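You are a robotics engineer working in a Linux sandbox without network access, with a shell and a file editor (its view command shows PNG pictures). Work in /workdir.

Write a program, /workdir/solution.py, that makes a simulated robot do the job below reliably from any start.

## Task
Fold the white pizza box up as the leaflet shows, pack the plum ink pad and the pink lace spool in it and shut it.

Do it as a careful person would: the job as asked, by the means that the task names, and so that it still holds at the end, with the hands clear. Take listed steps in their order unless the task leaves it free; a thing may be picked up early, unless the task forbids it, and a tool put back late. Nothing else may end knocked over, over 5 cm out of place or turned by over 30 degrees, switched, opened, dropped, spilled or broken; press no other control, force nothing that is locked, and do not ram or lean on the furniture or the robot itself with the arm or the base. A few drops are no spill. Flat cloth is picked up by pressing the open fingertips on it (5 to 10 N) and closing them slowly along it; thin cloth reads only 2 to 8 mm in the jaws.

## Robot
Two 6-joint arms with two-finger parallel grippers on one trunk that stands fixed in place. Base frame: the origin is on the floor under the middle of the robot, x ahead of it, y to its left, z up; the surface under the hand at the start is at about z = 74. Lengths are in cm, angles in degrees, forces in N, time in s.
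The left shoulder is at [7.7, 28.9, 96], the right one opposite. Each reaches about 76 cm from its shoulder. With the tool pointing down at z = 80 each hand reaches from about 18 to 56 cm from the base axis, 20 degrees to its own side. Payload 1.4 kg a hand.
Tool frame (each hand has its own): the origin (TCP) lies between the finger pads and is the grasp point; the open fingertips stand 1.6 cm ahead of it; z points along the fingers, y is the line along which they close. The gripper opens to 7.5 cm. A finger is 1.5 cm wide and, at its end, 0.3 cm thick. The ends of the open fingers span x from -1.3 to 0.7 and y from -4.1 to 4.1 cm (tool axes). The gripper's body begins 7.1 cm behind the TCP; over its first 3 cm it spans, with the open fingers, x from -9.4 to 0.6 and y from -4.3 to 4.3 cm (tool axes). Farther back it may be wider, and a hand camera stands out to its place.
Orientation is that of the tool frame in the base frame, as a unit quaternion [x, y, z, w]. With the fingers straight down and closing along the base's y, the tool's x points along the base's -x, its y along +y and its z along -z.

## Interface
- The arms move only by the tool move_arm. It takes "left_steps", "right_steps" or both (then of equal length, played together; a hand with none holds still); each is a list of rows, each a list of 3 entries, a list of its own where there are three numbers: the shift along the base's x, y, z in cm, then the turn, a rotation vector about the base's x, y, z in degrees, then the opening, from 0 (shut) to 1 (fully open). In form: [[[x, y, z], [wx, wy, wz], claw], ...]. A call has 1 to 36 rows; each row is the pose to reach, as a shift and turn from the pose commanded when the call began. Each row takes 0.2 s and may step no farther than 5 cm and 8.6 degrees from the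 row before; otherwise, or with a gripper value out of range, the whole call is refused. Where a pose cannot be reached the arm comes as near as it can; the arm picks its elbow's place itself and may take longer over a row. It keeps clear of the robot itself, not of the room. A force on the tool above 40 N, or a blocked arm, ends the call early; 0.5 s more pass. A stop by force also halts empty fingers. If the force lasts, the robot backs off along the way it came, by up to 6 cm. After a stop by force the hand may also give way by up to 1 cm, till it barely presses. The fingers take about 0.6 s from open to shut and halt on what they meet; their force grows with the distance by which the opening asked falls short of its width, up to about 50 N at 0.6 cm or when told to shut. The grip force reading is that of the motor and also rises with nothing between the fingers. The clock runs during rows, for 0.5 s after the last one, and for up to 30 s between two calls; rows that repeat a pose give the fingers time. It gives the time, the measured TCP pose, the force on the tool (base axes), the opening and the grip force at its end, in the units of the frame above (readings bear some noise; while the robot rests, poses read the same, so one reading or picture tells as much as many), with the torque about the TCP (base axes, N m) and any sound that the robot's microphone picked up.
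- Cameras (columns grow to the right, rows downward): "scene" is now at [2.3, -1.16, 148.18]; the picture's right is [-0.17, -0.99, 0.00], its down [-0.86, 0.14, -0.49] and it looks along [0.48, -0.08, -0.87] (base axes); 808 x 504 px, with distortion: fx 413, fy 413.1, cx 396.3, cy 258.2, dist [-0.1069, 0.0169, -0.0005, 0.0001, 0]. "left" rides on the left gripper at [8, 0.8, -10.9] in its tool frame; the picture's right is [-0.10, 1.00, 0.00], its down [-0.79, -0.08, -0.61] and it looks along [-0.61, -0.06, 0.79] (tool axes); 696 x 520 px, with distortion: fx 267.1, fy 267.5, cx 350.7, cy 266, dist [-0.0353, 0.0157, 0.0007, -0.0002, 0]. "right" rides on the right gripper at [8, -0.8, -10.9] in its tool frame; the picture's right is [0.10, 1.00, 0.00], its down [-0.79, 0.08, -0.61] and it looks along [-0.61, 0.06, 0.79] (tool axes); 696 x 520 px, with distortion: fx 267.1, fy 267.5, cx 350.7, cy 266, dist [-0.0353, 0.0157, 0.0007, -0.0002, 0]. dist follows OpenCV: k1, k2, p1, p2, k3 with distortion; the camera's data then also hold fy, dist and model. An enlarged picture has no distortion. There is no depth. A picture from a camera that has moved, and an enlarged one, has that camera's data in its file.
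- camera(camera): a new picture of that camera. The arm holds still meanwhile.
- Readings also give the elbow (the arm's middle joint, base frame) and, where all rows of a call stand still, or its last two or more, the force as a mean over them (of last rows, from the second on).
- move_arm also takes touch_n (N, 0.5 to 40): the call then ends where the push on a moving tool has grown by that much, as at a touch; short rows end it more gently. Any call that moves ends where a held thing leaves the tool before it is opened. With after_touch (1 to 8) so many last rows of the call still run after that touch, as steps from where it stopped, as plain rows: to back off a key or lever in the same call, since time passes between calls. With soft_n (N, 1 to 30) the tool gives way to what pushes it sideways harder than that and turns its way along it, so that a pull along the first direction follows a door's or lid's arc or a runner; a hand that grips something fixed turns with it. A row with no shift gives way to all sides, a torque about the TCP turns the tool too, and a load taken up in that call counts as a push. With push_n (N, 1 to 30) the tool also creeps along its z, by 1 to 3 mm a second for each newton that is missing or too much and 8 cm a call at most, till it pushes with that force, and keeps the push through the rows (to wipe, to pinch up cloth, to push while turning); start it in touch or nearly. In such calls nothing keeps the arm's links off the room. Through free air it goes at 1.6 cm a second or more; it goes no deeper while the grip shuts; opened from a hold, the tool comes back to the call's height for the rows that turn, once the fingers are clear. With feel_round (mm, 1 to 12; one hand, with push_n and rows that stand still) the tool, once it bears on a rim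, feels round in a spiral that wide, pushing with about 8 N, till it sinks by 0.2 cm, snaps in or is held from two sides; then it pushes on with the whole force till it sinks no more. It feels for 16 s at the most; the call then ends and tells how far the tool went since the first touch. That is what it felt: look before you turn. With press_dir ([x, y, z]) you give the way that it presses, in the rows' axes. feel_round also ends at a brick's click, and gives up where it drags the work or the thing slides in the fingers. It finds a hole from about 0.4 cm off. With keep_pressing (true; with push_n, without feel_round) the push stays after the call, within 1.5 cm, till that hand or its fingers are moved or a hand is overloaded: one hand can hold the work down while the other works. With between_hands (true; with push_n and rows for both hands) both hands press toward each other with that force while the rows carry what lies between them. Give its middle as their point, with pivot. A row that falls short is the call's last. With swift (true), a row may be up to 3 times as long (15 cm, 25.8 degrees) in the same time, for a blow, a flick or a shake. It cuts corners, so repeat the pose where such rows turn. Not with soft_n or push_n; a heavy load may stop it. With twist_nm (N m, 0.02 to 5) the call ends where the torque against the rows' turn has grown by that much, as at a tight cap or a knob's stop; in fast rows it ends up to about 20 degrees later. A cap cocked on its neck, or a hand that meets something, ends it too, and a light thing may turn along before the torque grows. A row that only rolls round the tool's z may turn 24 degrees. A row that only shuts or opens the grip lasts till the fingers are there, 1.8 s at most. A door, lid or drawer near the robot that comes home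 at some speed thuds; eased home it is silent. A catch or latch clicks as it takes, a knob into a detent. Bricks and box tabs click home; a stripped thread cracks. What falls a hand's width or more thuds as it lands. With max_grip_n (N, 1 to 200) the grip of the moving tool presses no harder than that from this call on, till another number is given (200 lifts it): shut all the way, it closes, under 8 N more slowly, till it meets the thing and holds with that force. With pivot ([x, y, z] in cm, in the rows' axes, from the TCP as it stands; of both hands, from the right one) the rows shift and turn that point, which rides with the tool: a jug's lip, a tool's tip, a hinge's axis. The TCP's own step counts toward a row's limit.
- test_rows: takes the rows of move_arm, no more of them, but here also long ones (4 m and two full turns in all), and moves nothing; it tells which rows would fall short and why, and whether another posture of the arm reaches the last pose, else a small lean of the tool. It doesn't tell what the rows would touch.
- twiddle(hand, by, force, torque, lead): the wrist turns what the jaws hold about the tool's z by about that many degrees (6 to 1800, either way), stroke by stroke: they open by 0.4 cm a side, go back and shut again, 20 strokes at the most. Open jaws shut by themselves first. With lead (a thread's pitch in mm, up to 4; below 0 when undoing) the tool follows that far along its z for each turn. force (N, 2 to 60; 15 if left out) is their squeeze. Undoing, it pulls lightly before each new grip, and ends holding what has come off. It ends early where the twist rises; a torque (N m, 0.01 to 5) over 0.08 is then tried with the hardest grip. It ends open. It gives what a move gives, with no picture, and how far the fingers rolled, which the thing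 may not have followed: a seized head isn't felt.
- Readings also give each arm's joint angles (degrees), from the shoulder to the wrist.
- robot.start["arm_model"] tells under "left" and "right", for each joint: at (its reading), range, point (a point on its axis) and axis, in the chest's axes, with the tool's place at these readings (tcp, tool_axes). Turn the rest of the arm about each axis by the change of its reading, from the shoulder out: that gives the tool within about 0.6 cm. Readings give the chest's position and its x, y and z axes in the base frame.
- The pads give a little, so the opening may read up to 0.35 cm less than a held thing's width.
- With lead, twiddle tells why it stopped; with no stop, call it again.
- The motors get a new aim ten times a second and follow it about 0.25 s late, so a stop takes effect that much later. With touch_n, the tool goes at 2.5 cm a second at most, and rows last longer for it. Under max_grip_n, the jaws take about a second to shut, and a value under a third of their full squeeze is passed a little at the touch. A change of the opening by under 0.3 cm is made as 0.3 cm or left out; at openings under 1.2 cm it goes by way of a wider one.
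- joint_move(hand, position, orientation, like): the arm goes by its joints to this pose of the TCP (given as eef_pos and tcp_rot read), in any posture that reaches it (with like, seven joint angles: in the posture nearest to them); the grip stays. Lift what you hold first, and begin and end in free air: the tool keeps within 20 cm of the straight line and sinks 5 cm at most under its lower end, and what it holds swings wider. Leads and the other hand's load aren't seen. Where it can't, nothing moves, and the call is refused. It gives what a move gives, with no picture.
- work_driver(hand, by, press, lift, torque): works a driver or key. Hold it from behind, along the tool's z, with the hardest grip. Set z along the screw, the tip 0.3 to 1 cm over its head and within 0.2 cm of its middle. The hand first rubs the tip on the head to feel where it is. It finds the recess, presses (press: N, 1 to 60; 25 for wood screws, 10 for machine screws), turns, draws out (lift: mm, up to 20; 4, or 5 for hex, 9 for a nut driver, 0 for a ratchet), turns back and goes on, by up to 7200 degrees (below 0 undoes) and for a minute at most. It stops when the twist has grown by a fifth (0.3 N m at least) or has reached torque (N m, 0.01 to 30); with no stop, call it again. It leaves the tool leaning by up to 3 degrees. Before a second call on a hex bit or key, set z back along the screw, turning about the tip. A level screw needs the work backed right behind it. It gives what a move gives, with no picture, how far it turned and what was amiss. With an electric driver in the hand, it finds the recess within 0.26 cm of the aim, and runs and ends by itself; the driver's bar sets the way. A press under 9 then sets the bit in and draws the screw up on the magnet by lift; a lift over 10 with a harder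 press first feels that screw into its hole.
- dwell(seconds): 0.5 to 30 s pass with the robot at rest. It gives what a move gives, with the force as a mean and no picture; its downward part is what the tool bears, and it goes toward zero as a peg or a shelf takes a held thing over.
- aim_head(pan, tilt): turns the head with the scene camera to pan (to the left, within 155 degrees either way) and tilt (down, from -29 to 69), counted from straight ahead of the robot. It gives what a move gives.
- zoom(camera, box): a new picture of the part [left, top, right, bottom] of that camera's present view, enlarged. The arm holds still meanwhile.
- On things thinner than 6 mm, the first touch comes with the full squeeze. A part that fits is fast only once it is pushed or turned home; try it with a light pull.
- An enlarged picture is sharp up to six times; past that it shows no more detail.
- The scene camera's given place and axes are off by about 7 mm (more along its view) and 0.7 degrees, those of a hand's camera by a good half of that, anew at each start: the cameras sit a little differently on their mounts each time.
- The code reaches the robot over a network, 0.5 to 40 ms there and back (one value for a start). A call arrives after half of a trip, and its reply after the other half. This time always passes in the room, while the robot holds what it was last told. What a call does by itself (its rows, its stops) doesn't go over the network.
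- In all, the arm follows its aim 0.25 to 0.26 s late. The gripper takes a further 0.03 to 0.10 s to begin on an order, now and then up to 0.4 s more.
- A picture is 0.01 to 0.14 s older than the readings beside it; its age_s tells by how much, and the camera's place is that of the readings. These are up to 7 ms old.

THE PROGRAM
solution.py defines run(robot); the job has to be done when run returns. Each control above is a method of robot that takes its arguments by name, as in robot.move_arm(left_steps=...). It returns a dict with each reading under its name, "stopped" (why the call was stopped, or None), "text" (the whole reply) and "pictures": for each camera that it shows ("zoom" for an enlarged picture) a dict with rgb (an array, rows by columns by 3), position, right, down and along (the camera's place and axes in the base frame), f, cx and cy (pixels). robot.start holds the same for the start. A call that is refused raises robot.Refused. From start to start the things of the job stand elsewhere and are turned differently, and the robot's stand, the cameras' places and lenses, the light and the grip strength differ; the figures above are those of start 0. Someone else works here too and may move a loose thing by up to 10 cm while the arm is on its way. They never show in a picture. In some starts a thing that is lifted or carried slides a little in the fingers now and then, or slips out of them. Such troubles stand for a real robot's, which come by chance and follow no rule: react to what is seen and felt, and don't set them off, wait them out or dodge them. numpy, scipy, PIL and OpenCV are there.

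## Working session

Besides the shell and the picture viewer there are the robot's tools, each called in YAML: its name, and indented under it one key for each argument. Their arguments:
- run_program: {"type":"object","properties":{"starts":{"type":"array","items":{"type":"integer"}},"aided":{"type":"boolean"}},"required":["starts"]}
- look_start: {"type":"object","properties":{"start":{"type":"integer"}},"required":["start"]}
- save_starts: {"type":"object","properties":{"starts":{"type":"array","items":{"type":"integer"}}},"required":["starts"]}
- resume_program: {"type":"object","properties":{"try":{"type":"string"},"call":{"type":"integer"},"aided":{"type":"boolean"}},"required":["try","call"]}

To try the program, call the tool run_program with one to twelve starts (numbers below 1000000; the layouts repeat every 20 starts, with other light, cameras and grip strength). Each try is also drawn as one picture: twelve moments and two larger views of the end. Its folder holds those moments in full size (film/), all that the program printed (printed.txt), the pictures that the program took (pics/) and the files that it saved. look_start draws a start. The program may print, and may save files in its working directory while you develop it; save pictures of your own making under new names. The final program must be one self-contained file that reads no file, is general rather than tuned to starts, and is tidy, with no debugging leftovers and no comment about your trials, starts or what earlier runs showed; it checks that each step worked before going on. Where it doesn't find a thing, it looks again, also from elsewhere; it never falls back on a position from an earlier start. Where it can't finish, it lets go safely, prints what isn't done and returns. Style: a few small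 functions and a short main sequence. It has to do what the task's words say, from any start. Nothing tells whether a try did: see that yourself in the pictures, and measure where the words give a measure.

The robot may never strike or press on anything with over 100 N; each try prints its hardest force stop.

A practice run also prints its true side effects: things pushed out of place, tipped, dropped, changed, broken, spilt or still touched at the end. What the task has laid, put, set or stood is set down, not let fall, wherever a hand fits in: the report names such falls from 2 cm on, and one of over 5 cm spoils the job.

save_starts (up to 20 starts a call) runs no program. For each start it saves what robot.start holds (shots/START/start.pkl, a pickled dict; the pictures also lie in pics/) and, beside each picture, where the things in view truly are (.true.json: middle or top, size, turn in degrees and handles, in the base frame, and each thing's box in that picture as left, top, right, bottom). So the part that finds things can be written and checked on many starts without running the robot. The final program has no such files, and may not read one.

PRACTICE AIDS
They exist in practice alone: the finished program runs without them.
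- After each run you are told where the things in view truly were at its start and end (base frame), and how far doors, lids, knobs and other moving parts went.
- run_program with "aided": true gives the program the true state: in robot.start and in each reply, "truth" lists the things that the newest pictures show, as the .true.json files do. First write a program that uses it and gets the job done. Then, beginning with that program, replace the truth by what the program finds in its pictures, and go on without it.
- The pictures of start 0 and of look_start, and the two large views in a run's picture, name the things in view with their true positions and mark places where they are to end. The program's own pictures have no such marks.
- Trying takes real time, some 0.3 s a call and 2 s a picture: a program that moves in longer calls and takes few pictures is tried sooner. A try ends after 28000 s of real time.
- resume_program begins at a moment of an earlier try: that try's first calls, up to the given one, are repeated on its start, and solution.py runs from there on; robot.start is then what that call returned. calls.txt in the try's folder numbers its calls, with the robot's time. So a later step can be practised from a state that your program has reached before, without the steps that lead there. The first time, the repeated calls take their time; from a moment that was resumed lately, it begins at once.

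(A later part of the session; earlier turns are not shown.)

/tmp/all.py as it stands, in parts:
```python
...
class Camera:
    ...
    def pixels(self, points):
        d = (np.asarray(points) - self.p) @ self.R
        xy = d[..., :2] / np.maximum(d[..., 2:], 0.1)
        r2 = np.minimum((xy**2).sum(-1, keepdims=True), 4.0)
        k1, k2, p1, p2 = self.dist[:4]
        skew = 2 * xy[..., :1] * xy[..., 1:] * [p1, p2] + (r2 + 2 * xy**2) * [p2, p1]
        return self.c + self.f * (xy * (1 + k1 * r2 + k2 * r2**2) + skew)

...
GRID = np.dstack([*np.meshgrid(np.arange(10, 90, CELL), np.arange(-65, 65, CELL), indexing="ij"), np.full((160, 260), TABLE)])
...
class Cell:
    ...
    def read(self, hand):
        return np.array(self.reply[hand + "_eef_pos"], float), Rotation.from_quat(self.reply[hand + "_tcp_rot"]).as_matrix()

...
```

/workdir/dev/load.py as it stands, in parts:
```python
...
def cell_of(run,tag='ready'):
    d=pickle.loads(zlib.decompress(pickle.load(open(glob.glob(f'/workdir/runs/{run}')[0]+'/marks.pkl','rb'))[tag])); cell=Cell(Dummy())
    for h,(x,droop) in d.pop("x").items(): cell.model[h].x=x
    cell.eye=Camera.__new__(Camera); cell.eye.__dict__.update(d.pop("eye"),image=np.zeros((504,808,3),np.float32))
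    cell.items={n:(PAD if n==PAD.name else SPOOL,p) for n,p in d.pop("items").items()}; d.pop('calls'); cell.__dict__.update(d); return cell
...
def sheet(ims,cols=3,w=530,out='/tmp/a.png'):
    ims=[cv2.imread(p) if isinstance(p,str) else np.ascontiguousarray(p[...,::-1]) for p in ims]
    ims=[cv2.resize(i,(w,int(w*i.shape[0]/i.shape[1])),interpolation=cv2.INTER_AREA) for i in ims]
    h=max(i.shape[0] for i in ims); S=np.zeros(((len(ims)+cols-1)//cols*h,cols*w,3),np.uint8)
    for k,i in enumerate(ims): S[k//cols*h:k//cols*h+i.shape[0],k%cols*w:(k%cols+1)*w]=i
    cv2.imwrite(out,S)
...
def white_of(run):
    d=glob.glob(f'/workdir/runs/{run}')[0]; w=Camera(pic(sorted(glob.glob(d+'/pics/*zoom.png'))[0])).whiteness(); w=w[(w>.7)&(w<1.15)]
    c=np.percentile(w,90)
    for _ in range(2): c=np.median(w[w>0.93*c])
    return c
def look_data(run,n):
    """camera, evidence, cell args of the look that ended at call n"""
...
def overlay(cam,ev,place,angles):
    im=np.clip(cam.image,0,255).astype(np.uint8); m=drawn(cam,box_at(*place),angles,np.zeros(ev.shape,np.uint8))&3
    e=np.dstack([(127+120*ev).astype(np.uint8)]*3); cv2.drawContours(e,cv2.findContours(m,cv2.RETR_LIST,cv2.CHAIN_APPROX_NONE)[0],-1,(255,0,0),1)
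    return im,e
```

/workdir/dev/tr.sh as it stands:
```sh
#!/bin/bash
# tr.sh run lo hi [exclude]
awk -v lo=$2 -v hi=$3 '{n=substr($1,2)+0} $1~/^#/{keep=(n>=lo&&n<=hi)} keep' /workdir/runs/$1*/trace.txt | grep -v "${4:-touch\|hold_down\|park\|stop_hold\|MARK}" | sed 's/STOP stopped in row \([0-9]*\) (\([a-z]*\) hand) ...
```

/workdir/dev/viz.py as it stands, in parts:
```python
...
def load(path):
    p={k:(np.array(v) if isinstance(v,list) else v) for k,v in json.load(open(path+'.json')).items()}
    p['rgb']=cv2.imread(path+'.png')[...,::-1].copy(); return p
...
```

```bash
cd /workdir && for r in 089_start26 089_start30; do echo $r; grep "==\|Stopped\|STOP" runs/$r/trace.txt | grep -v "left the tool" | cut -c1-170; done; dev/tr.sh 089_start30 520 612 "touch\|MARK"
```

```text
089_start26
== find the flat box #0-7
== measure the left arm #7-37
== measure the right arm #37-67
== move the plum ink pad out of the way #67-68
== move the pink lace spool out of the way #68-69
== crease the near side #69-117 at [44. 12. 8.] near=8/9
== crease the far side #117-152 at [44. 13. 7.] far=13/20
== bend the far side #152-203 at [40. 6. -7.] far=59
== stand the far side up #203-225 at [40. 6. -8.] far=96
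== stand the near side up #225-307 at [40. 6. -8.] near=64/65
089_start30
== find the flat box #0-7
== measure the left arm #7-37
== measure the right arm #37-67
== move the plum ink pad out of the way #67-80
== move the pink lace spool out of the way #80-81
== crease the near side #81-117 at [34. 5. 10.] near=8
== crease the far side #117-149 at [34. 5. 9.] far=17/19
== bend the far side #149-176 at [32. 5. 9.] far=53/53
== stand the far side up #176-199 at [32. 6. 9.] far=94/94
== stand the near side up #199-248 at [38. 15. -5.] near=95/95
== fold the far front ear in #248-271 at [35. 11. 4.] ffe=90/90
== fold the near front ear in #271-286 at [35. 12. 4.] nfe=91/90
== fold the far back ear in #286-310 at [34. 10. 3.] fbe=90
== fold the near back ear in #310-366 at [34. 10. 3.] nbe=92
== lift the front #366-384 at [35. 11. 2.] front=0/-0 inner=10/3
== raise the front wall #384-406 at [36. 10. -2.] front=48/52 front=48/52 front=48/52 inner=19/4
Stopped: the hand is not where it should be
#422 back_off<withdraw STOP ['left hand out of reach, approached as far as the arm can: row 9 (row 9: joint 4 at its end (1 is at the shoulder); short by 0.5 cm and 0.0 d
Stopped: out of reach
== lock the inner wall #406-452 at [38. 8. -4.] front=90/89
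== raise the back wall #452-467 at [38. 8. -4.] back=41/42
== fold the near wing in #467-478 at [39. 17. 0.] nw=91/90
== fold the far wing in #478-489 at [37. 14. -13.] fw=88
== fold the flap in #489-499 at [37. 9. -2.] flap=64
== pack the plum ink pad #499-518
== pack the pink lace spool #518-535
== shut the lid #535-610 at [40. 10. 7.] back=78 back=78 lid=35/95
#522 pick<pack<stow R[-10.55 -42.74 9.49]|4 w7.5 [39.2 5.6 4 0 ]
#523 pick<pack<stow R[-10.63 -42.81 6.13]|2 w7.5 [39.2 5.6 4 0 ]
#525 pick<pack<stow R[-10.57 -42.6 1.91]|2 w7.5 [39.2 5.6 4 0 ]
#526 pick<pack<stow R[-10.51 -42.6 1.87]|1 w5.3 [39.2 5.6 4 0 ]
#527 bring<pack<stow R[-7.98 -5.6 11.66]|6 w5.3 [39.2 5.6 4 0 ]
#528 bring<pack<stow R[-2.57 -4.05 8.21]|7 w5.3 [39.2 5.6 4 0 ]
#529 bring<pack<stow R[-2.57 -4.03 3.16]|3 w5.3 [39.2 5.6 4 0 ]
#530 bring<pack<stow R[-2.58 -3.89 2.34]|8 w5.3 [39.2 5.6 4 0 ]
#531 bring<pack<stow [39.2 5.6 4 0 ]
#532 park<bring<pack<stow [39.2 5.6 4 0 ]
#533 look [38.6 7.4 3.7] [-0.6 1.8 -0.3] fit 0.82
== pack the pink lace spool #518-535
#536 shut L[0.38 12.81 10.66]|2 w3.0 [39.2 5.6 4 0 ]
#537 look [38.6 7.4 3.9] [-0.6 1.8 -0.1] fit 0.83
#538 shut [39.2 5.6 4 0 ]
#539 shut L[0.13 9.4 5.37]|3 w0.9 R[0.27 -22.06 6.54]|5 w7.5 [39.2 5.6 4 0 ]
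#540 shut L[0.19 9.2 5.53]|1 w0.9 R[-0.02 -9.41 7.8 ]|4 w7.5 [39.2 5.4 4 0 ] back=90 lid=11
#541 shut R[0.25 -5.71 7.2 ]|5 w7.5 [39.4 5.5 5 0 ] lid=64
#542 shut L[0.18 9.87 10.75]|4 w0.0 R[0.31 -5.94 7.07]|3 w7.5 [39.4 5.4 5 0 ] lid=65
#543 shut L[0.06 7.35 10.13]|8 w0.0 R[0.26 -5.64 7.26]|6 w7.5 [39.4 5.5 5 0 ] flap=102
#544 shut L[-0.06 7.93 6.26]|6 w0.0 R[0.23 -4.74 6.59]|9 w7.5 [39.4 5.5 5 0 ] lid=80 flap=109
#545 shut L[-0.64 14.88 13.55]|3 w1.0 R[0.38 -5.2 6.21]|2 w7.5 [39.4 5.5 5 0 ] nbe=90 back=87 lid=87 flap=91
#546 shut R[0.37 -4.13 5.61]|14 w7.5 [39.4 5.9 5 0 ] back=90 lid=92 flap=88
#548 shut [39.4 6 5 0 ] back=88 lid=95 flap=84
#549 park<shut [39.4 6 5 0 ]
#551 look [38.7 7.1 5.1] [-0.7 1.1 0.1] fit 0.82 back=111 lid=69/95
#552 shut L[0.21 12.41 10.46]|1 w3.3 [39.4 6 5 0 ]
#553 look [38.8 7.1 5.1] [-0.6 1.1 0.1] fit 0.82
#554 shut [39.4 6 5 0 ]
#555 shut L[0.27 9.44 5.37]|2 w1.1 R[0.1 -8.77 7.53]|2 w7.5 [39.4 5.4 6 0 ]
#556 shut L[0.24 9.22 5.5 ]|2 w1.1 R[0.21 -6.25 7.47]|4 w7.5 [39.4 5.2 6 0 ] back=90 lid=92 flap=88
#557 shut R[0.14 -5.7 7.2 ]|6 w7.5 [39.4 5.1 6 0 ]
#558 shut L[0.27 9.79 10.6 ]|2 w0.0 R[0.25 -6.14 6.86]|4 w7.5 [39.4 5 6 0 ] back=88 lid=95 flap=84
#559 shut L[-0.08 7.22 10.01]|4 w0.0 R[0.11 -4.83 7.69]|1 w7.5 [39.3 6.5 5 0 ]
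#560 shut L[-0.02 7.69 6.53]|2 w0.0 R[0.47 -3.55 6.93]|5 w7.5 [39.3 6.9 5 0 ]
#561 shut L[-0.84 14.44 13.61]|4 w1.0 R[0.06 -5.42 5.89]|0 w7.5 [39.3 6.9 5 0 ]
#562 shut R[0.41 -4.13 5.64]|14 w7.5 [39.3 7 5 0 ] back=90 lid=92 flap=88
#564 shut [39.3 7 5 0 ] back=88 lid=95 flap=84
#565 park<shut [39.3 7 5 0 ]
#567 look [38.8 8.1 5.1] [-0.5 1.1 0.1] fit 0.82 back=113 lid=67/95
#568 shut L[0.35 12.88 10.59]|2 w3.4 [39.3 7 5 0 ]
#569 look [38.8 8.1 5.1] [-0.5 1.1 0.1] fit 0.82
#570 shut [39.3 7 5 0 ]
#571 shut L[0.03 9.51 5.45]|1 w1.1 R[0.28 -8.68 7.72]|2 w7.5 [39.4 6.4 6 0 ]
#572 shut L[0.3 9.33 5.53]|4 w1.1 R[0.25 -6.25 7.51]|3 w7.5 [39.4 6.2 6 0 ] back=89 lid=93 flap=87
#573 shut R[0.25 -5.67 7.24]|6 w7.5 [39.4 6.2 6 0 ]
#574 shut L[0.16 9.86 10.53]|3 w0.0 R[0.08 -6.1 6.82]|3 w7.5 [39.4 5.9 6 0 ] back=88 lid=95 flap=85
#575 shut L[-0.13 7.23 10.14]|2 w0.0 R[0.1 -4.87 7.62]|2 w7.5 [39.3 7.3 6 0 ]
#576 shut L[-0.12 7.71 6.51]|2 w0.0 R[0.4 -3.52 6.86]|5 w7.5 [39.4 7.9 6 0 ]
#577 shut L[-0.77 14.64 13.49]|3 w1.0 R[0.02 -5.47 5.94]|3 w7.5 [39.4 7.9 6 0 ]
#578 shut R[0.29 -4.22 5.64]|15 w7.5 [39.4 7.9 6 0 ] back=90 lid=92 flap=88
#580 shut [39.4 7.9 6 0 ] back=88 lid=95 flap=85
#581 park<shut [39.4 7.9 6 0 ]
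#585 look [41.3 10.2 5.3] [1.9 2.3 -0.7] fit 0.95 back=86 lid=77/95
#586 pinch_wall<carry<make_room L[-0.86 7.77 12.03]|4 w3.9 [39.4 7.9 6 0 ]
#587 look [41.3 10.2 5.7] [1.9 2.3 -0.3] fit 0.96
#588 pinch_wall<carry<make_room L[-0.92 7.41 5.37]|28 w0.9 [39.4 7.8 6 0 ] back=90 lid=92 flap=88
#589 pinch_wall<carry<make_room L[-0.92 7.42 5.37]|28 w0.9 [39.4 7.8 6 0 ]
#590 carry<make_room L[-1.68 6.59 5.26]|31 w0.9 [39.1 7.3 5 0 ]
#591 look [38.7 8.6 3.8] [-0.4 1.3 -1.2] fit 0.82 back=110/90 lid=72/92
#592 release_wall<shut L[-0.66 7.5 11.96]|3 w3.0 [38.6 6.3 6 0 ] top=88 back=88 lid=95 flap=85
#593 park<release_wall<shut [38.6 6.3 6 0 ]
#594 look [40.4 8 5.1] [1.8 1.7 -0.9] fit 0.95
#595 shut L[0.32 12.58 10.8 ]|2 w1.0 [38.6 6.3 6 0 ]
#596 look [40.4 8 5.1] [1.8 1.7 -0.9] fit 0.95
#597 shut [38.6 6.3 6 0 ]
#598 shut L[0.2 9.47 5.42]|3 w1.0 R[-0.05 -8.72 7.54]|2 w7.5 [38.6 6 6 0 ]
#599 shut L[0.16 9.2 5.52]|4 w1.0 R[0.24 -6.31 7.42]|6 w7.5 [38.6 5.8 5 0 ]
#600 shut R[0.21 -5.76 7.07]|7 w7.5 [38.6 5.8 5 0 ] flap=86
#601 shut L[0.2 9.81 10.55]|3 w0.0 R[0.31 -6.11 6.83]|2 w7.5 [38.7 5.6 5 0 ] flap=85
#602 shut L[-0.12 7.08 10.22]|2 w0.0 R[0.21 -4.8 7.71]|4 w7.5 [38.5 7 7 0 ]
#603 shut L[-0.03 7.79 6.67]|3 w0.0 R[0.46 -3.44 6.98]|6 w7.5 [38.4 7.5 8 0 ]
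#604 shut L[-0.82 14.6 13.33]|3 w1.0 R[0.09 -5.4 6.06]|3 w7.5 [38.4 7.5 8 0 ]
#605 shut R[0.28 -4.15 5.63]|14 w7.5 [38.4 7.6 8 0 ] back=90 lid=92 flap=88
#607 shut [38.4 7.5 8 0 ] back=88 lid=95 flap=85
#608 park<shut [38.4 7.5 8 0 ]
#610 look [40.2 9.9 7.1] [1.8 2.4 -0.9] fit 0.98 back=78 lid=35/95
== shut the lid #535-610 at [40 10 7.] back=78 back=78 lid=35/95
#611 park<withdraw [38.4 7.5 8 0 ]
#612 park<withdraw [38.4 7.5 8 0 ]
calls 612 real 2287s
```

View /workdir/runs/089_start30/film.png

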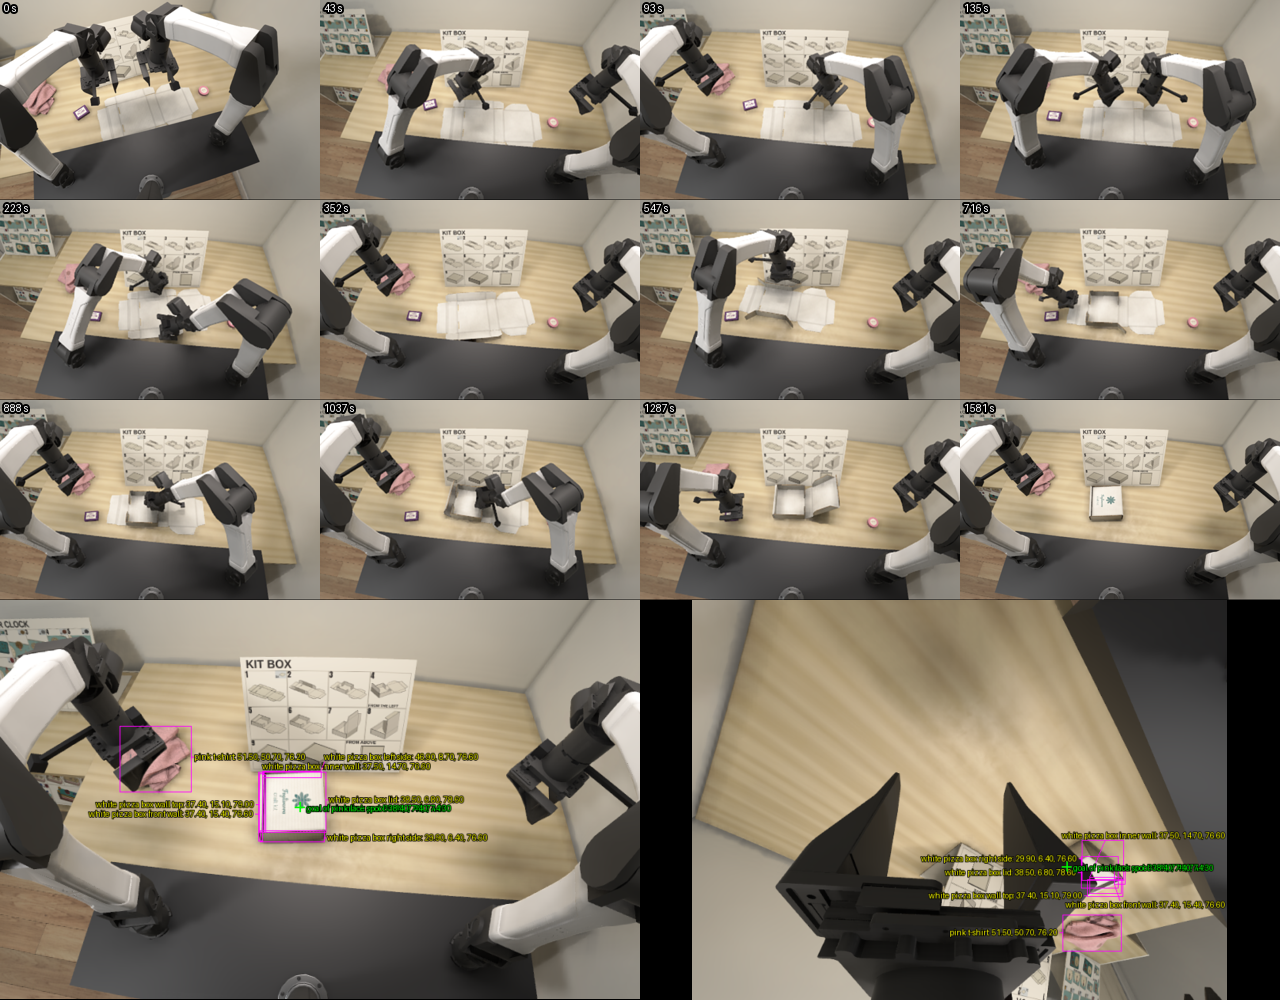

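```bash
cd /workdir && grep look runs/089_start30/trace.txt | awk '{n=substr($1,2)+0} n>360' | cut -c1-110; cat > /tmp/t.py <<'E'
__name__='x'
exec(open('/workdir/dev/load.py').read())
ims=[]; cell=cell_of('089_start30','pack the pink lace spool'); print(cell.white,white_of('089_start30'))
for n in (499,533,551,585):
    cam,ev,args,out,r=look_data('089_start30',n); print(n,out)
    a,b=overlay(cam,ev,out[0],{**args[1],**out[1]})
    rows, columns = np.array([(20, 90), (20, 170), (80, 90), (80, 170)]).T
    lift = cv2.getPerspectiveTransform(np.float32([columns, rows]).T.copy(), np.float32(cam.pixels(GRID[rows, columns])))
    bd=cv2.warpPerspective(cell.obstacles, lift, cam.image.shape[1::-1]); b[bd>0,2]=100
    ims+=[a,b]
sheet(ims,2,560)
E
python3 /tmp/t.py
```

```text
#366 look [34.4 10.4 2.6] [-0.6 1.9 -0.4] fit 0.96 near=91/92 nbe=92
#368 look [34.4 10.4 2.6] [-0.6 1.9 -0.4] fit 0.96
#384 look [34.5 10.5 2.4] [-0.6 1.9 -0.6] fit 0.96 inner=10/3
#386 look [34.5 10.5 2.4] [-0.6 1.9 -0.6] fit 0.97
#392 look [36.2 9.3 -1.7] [-0.6 1.9 -0.7] fit 0.95
#394 look [36.2 9.3 -1.7] [-0.6 1.9 -0.7] fit 0.95
#406 look [36.3 9.6 -1.7] [-0.6 2. -0.7] fit 0.94 inner=19/4 front=48/52
#408 look [36.3 9.6 -1.7] [-0.6 2. -0.7] fit 0.95
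#414 look [37.8 7.8 -4.6] [-0.6 1.9 -0.6] fit 0.93
#416 look [37.8 7.8 -4.4] [-0.6 1.9 -0.4] fit 0.92
#428 look [38.2 7.8 -4.2] [-0.6 1.9 -0.2] fit 0.93 front=78/52
#430 look [38.1 7.8 -4.4] [-0.7 1.9 -0.4] fit 0.91
#452 look [37.5 7.5 -3.8] [-0.6 1.9 -0.8] fit 0.93 front=90/89
#454 look [37.6 7.5 -4. ] [-0.5 1.9 -1. ] fit 0.95
#467 look [37.6 8. -3.8] [-0.5 1.9 -0.8] fit 0.94 back=41/42 lid=4/3
#470 look [39.5 16.7 0. ] [-0.4 2. 0. ] fit 0.93 back=42/42 lid=4/3
#478 look [39.5 16.7 0.5] [-0.5 1.9 -0.5] fit 0.86 back=40/41 lid=3/3 nw=91/90
#481 look [36.6 13.8 -12.6] [-0.5 1.9 -0.6] fit 0.96 back=41/41 lid=2/3
#489 look [36.7 13.8 -12.6] [-0.5 1.9 -0.6] fit 0.96 back=42/41 lid=1/3 fw=88
#492 look [37.3 8.8 -2.3] [-0.6 1.8 -0.3] fit 0.91 back=42/41 lid=1/3
#499 look [37.3 8.8 -2.3] [-0.6 1.9 -1.3] fit 0.87 back=43/41 lid=-0/3 flap=64
#502 look [38.6 7.4 3.5] [-0.6 1.8 -0.5] fit 0.83 back=42/41 lid=1/3
#505 look [38.6 7.4 3.7] [-0.6 1.8 -0.3] fit 0.83
#517 look [38.6 7.5 3.7] [-0.6 1.9 -0.3] fit 0.83
#519 look [38.6 7.4 3.7] [-0.6 1.8 -0.3] fit 0.82
#533 look [38.6 7.4 3.7] [-0.6 1.8 -0.3] fit 0.82
#537 look [38.6 7.4 3.9] [-0.6 1.8 -0.1] fit 0.83
#551 look [38.7 7.1 5.1] [-0.7 1.1 0.1] fit 0.82 back=111 lid=69/95
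#553 look [38.8 7.1 5.1] [-0.6 1.1 0.1] fit 0.82
#567 look [38.8 8.1 5.1] [-0.5 1.1 0.1] fit 0.82 back=113 lid=67/95
#569 look [38.8 8.1 5.1] [-0.5 1.1 0.1] fit 0.82
#585 look [41.3 10.2 5.3] [1.9 2.3 -0.7] fit 0.95 back=86 lid=77/95
#587 look [41.3 10.2 5.7] [1.9 2.3 -0.3] fit 0.96
#591 look [38.7 8.6 3.8] [-0.4 1.3 -1.2] fit 0.82 back=110/90 lid=72/92
#594 look [40.4 8. 5.1] [1.8 1.7 -0.9] fit 0.95
#596 look [40.4 8. 5.1] [1.8 1.7 -0.9] fit 0.95
#610 look [40.2 9.9 7.1] [1.8 2.4 -0.9] fit 0.98 back=78 lid=35/95
0.91277903 0.9076801
499 (array([37.33,  8.82, -2.32]), {'back': np.float64(43.2), 'lid': np.float64(-0.20000000000000018), 'flap': np.float64(63.8)}, np.float32(0.87241364))
533 (array([38.58,  7.42,  3.7 ]), {}, np.float32(0.816956))
551 (array([38.74,  7.13,  5.1 ]), {'back': np.float64(111.3), 'lid': np.float64(68.69999999999999)}, np.float32(0.8243752))
585 (array([41.29, 10.17,  5.26]), {'back': np.float64(85.8), 'lid': np.float64(77.3)}, np.float32(0.9548821))
```

View /tmp/a.png

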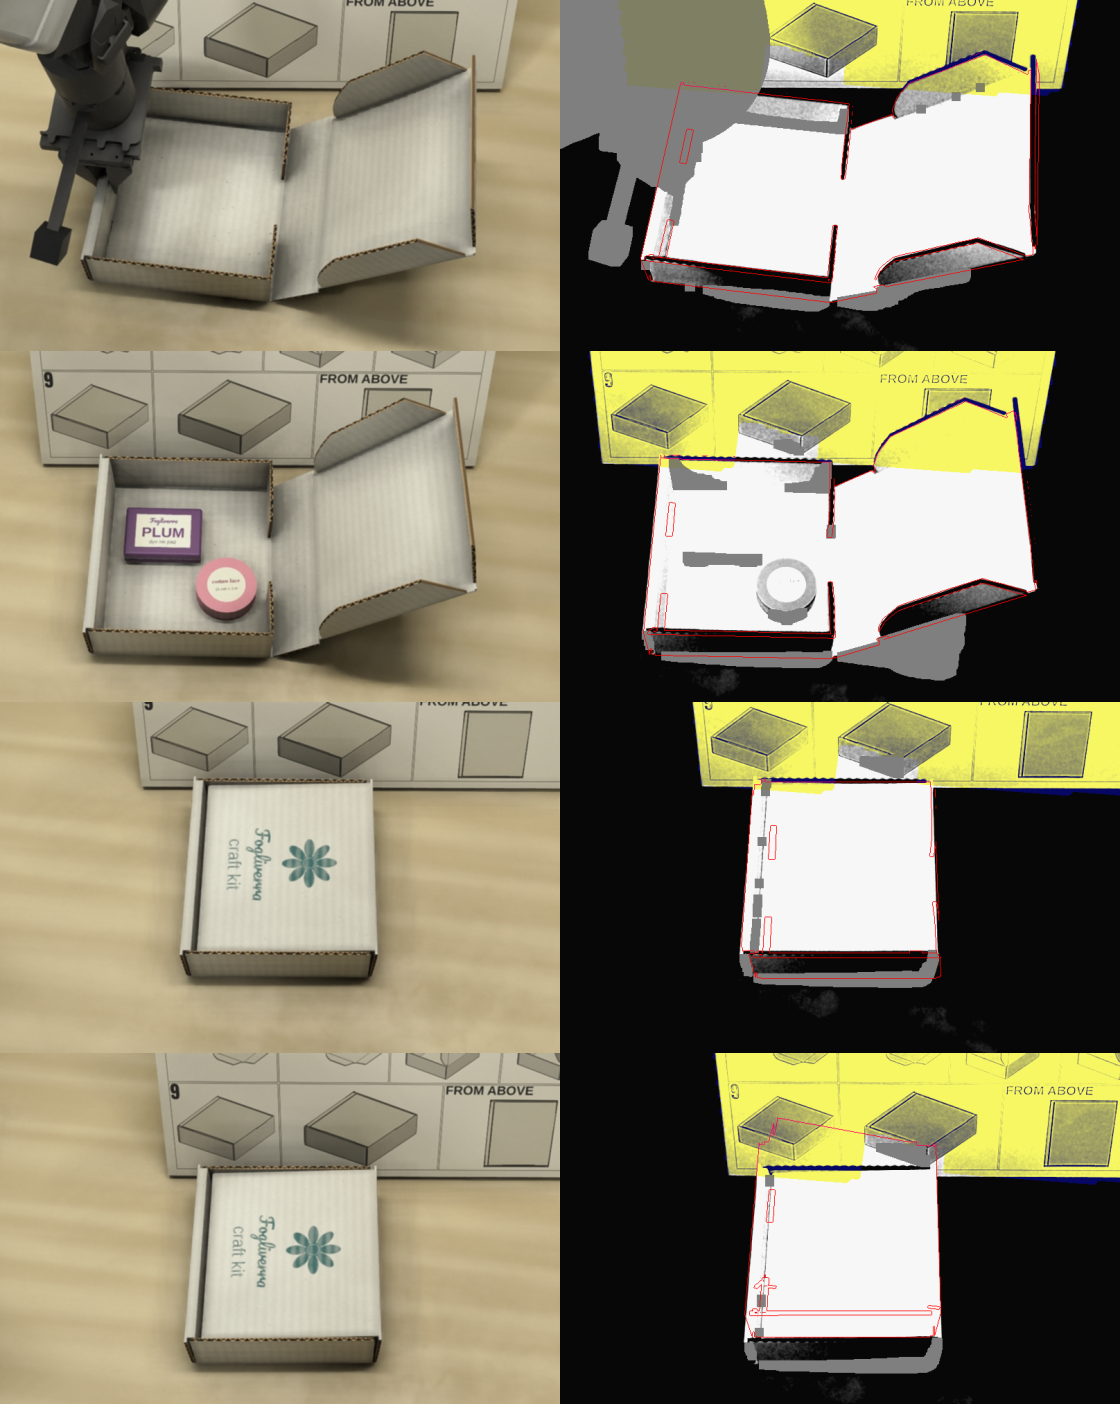

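```bash
cd /workdir && dev/tr.sh 089_start26 186 268 "touch\|park\|MARK\|let_go"
```

```text
#187 drag<carry<make_room L[-2.98 7.5 1.89]|8 w0.0 R[-3.4 -13.48 1.86]|4 w0.0 [39.7 5.3 -8 0 ]
#188 drag<carry<make_room L[-2.63 7.43 10.71]|1 w0.0 R[-3.69 -13.53 10.47]|2 w0.0 [39.7 5.3 -8 0 ] back=2
#190 look [40.2 5.7 -7.6] [0.5 0.4 0.4] fit 1.00
#191 hold_down<bend_side R[-1.95 -0.64 10.64]|1 w0.0 [39.7 5.3 -8 0 ] F[ 0.8 2.4 -3.8]
#192 look [40.2 5.7 -7.8] [0.5 0.4 0.2] fit 1.00
#193 hold_down<bend_side R[-1.81 -0.43 1.85]|6 w0.0 [39.8 5.4 -8 0 ] F[ 0.5 1.4 -2.7]
#194 hold_down<bend_side R[-1.67 -0.89 1.39]|23 w0.0 [39.8 5.4 -8 0 ] F[ 4.1 -1 -17.9]
#195 bend_side L[14.75 0.82 4.45]|1 w0.0 [39.8 5.4 -8 0 ]
#196 bend_side L[9.69 0.69 4.7 ]|8 w1.9 [39.8 5.4 -8 0 ] far=97
#198 bend_side L[14.51 0.72 9.73]|5 w0.0 [39.9 5.4 -8 0 ] far=55
#203 look [40.3 5.8 -7.4] [0.4 0.4 0.6] fit 1.00 far=59
== bend the far side #152-203 at [40 6 -7.] far=59
#204 hold_down<raise_side R[-4.1 -0.48 10.67]|3 w0.0 [39.9 5.4 -8 0 ] F[ 0.1 1.5 -2.2]
#205 look [40.3 5.8 -7.7] [0.4 0.4 0.3] fit 1.00
#206 hold_down<raise_side R[-4.14 -0.43 1.84]|3 w0.0 [39.9 5.4 -8 0 ] F[ 0.4 1.4 -2.4]
#207 hold_down<raise_side R[-4.04 -0.98 1.36]|25 w0.0 [39.9 5.4 -8 0 ] F[ 1.4 -0.4 -18.4]
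#208 raise_side L[13.46 0.89 6.79]|3 w1.8 [39.9 5.4 -8 0 ] F[ 0.9 -1.7 -3.2]
#209 raise_side L[9.85 0.66 4.7 ]|10 w2.9 [39.9 5.4 -8 0 ] far=100 F[-3 0.1 -0.7]
#210 raise_side L[9.65 0.72 5.2 ]|4 w2.9 [39.9 5.4 -8 0 ] far=103 F[-4.2 0.2 -0.4]
#211 raise_side L[8.92 0.74 5.1 ]|7 w2.9 [39.9 5.4 -8 0 ] far=115 F[-4.2 0.4 0.2]
#212 raise_side L[8.51 0.73 4.76]|4 w2.9 [39.9 5.4 -8 0 ] far=123 F[-4.4 -0.4 -0.8]
#213 raise_side L[7.51 0.74 4.54]|5 w2.9 [39.9 5.4 -8 0 ] far=135 fbe=-2 F[-3.2 -0.7 -3 ]
#214 raise_side L[7.3 0.75 4.25]|9 w2.9 [39.9 5.4 -8 0 ] far=138 ffe=-6 fbe=-6 F[-2.5 -2.1 -8.3]
#215 raise_side L[7.08 0.9 3.83]|13 w2.9 [39.9 5.4 -8 0 ] far=144 ffe=-18 fbe=-18 F[ -1.7 -1 -11.1]
#216 raise_side L[6.88 0.87 3.5 ]|15 w2.9 [39.9 5.4 -8 0 ] far=148 ffe=-29 fbe=-29 F[ -1 -0.6 -13.4]
#217 raise_side L[6.72 0.93 3.16]|14 w2.9 [39.9 5.4 -8 0 ] far=152 ffe=-44 fbe=-44 F[ -0.1 -0.6 -15.3]
#218 raise_side L[6.62 0.99 2.66]|13 w2.9 [39.9 5.4 -8 0 ] far=159 ffe=-71 fbe=-70 F[ 0.9 1.2 -12.5]
#220 raise_side L[12.37 0.74 10.51]|3 w2.9 [39.9 5.4 -8 0 ] far=95 ffe=-43 fbe=-43 F[-0.4 1.3 2.7]
#225 look [40.3 5.8 -7.5] [0.4 0.4 0.5] fit 1.00 far=96 ffe=-43/-43 fbe=-43
== stand the far side up #203-225 at [40 6 -8.] far=96
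#226 hold_down<raise_side L[4.45 0.57 10.64]|6 w0.0 [39.9 5.4 -8 0 ] F[-0.2 -1.5 -2 ]
#227 look [40.3 5.8 -7.5] [0.4 0.4 0.5] fit 1.00
#228 hold_down<raise_side L[4.2 0.57 1.86]|5 w0.0 [39.9 5.4 -8 0 ] F[ 0.2 -1.7 -2.6]
#229 hold_down<raise_side L[3.54 0.73 1.36]|22 w0.0 [39.9 5.4 -8 0 ] F[ -2.4 0.7 -18.2]
#230 raise_side R[-14.35 -0.68 5.09]|2 w0.0 [39.9 5.4 -8 0 ] F[ 0.1 3.6 -7.2]
#231 raise_side R[-10.33 -0.69 4.92]|8 w3.0 [39.9 5.4 -8 0 ] near=96 F[ 3.8 0.1 -0.3]
#232 raise_side R[-9.9 -0.81 5.22]|6 w3.0 [39.9 5.4 -8 0 ] near=100 F[ 4 -2.7 5.4]
#233 raise_side R[-8.92 -0.27 5.83]|7 w3.0 [39.9 5.4 -8 0 ] near=113 F[4.2 1.5 1.1]
#234 raise_side R[-7.53 0.05 5.79]|4 w3.0 [39.9 5.4 -8 0 ] near=92 F[ 3.5 1.6 -5 ]
#235 raise_side R[-7.93 -1.03 3.71]|4 w3.0 [39.9 5.4 -8 0 ] near=81 F[ 2.8 -1.6 -0.9]
#236 raise_side R[-7.89 -0.96 3.46]|7 w3.0 [39.9 5.4 -8 0 ] near=79 F[ 3.9 0.9 -1.6]
#237 raise_side R[-7.8 -0.95 3.22]|8 w3.0 [39.9 5.4 -8 0 ] F[ 5.4 0.6 -2.7]
#238 raise_side R[-7.65 -0.97 2.89]|9 w3.0 [39.9 5.4 -8 0 ] F[ 6.4 -0.5 -1.3]
#240 raise_side R[-12.14 -0.8 10.62]|3 w3.0 [39.9 5.4 -8 0 ] near=55 F[-0.1 -1.4 2.7]
#245 look [40.3 5.9 -7.7] [0.4 0.4 0.3] fit 1.00 near=54/55 nfe=0/-0 nbe=-1/-0
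#246 hold_down<raise_side L[4.34 0.66 10.69]|4 w0.0 [39.9 5.5 -8 0 ] F[ 0.2 -2 -3.1]
#247 look [40.3 5.9 -7.7] [0.4 0.4 0.3] fit 1.00
#248 hold_down<raise_side L[4.35 0.68 1.94]|1 w0.0 [39.9 5.5 -8 0 ] F[ 0.4 -2.8 -4.5]
#249 hold_down<raise_side L[3.64 0.74 1.36]|20 w0.0 [39.9 5.5 -8 0 ] F[ -2.4 0.5 -18.5]
#250 raise_side R[-13.7 -0.65 6.51]|2 w1.4 [39.9 5.5 -8 0 ] F[-0.1 1 -2.2]
#251 raise_side R[-10 -0.7 4.99]|5 w3.1 [39.9 5.5 -8 0 ] near=101 F[ 2.8 0.8 -1 ]
#252 raise_side R[-9.69 -0.79 5.06]|6 w3.1 [39.9 5.5 -8 0 ] near=105 F[ 3.7 -2 2.6]
#253 raise_side R[-8.84 -0.48 5.26]|3 w3.1 [39.9 5.5 -8 0 ] near=118 F[ 3.5 -1.2 4.6]
#254 raise_side R[-7.2 0.3 5.82]|4 w3.1 [39.9 5.5 -8 0 ] near=97 F[ 3 2.2 -2.5]
#255 raise_side R[-7.41 -0.38 4.4 ]|4 w3.1 [39.9 5.5 -8 0 ] F[ 3 0.5 -5.1]
#256 raise_side R[-7.65 -0.89 3.49]|6 w3.1 [39.9 5.5 -8 0 ] near=88 F[ 2.3 -1.7 -1.5]
#257 raise_side R[-7.72 -0.91 3.23]|6 w3.1 [39.9 5.5 -8 0 ] near=83 F[ 3.6 1.1 -3.3]
#258 raise_side R[-7.61 -1 2.97]|6 w3.1 [39.9 5.5 -8 0 ] F[ 5.5 1.5 -6.4]
#259 raise_side R[-7.55 -1.18 2.57]|8 w3.1 [39.9 5.5 -8 0 ] near=79 F[ 5.6 -1.6 -2.4]
#261 raise_side R[-12.25 -0.82 10.64]|4 w3.1 [39.9 5.5 -8 0 ] near=60 F[-0.2 -1.1 2.1]
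#266 look [40.3 5.9 -7.7] [0.4 0.4 0.3] fit 1.00 near=59/60 nfe=0/-0 nbe=-2/-1
#267 hold_down<raise_side L[4.17 0.46 10.69]|3 w0.0 [39.9 5.5 -8 0 ] F[ 0.1 -1.1 -1.8]
#268 look [40.3 5.9 -7.7] [0.4 0.4 0.3] fit 1.00
```

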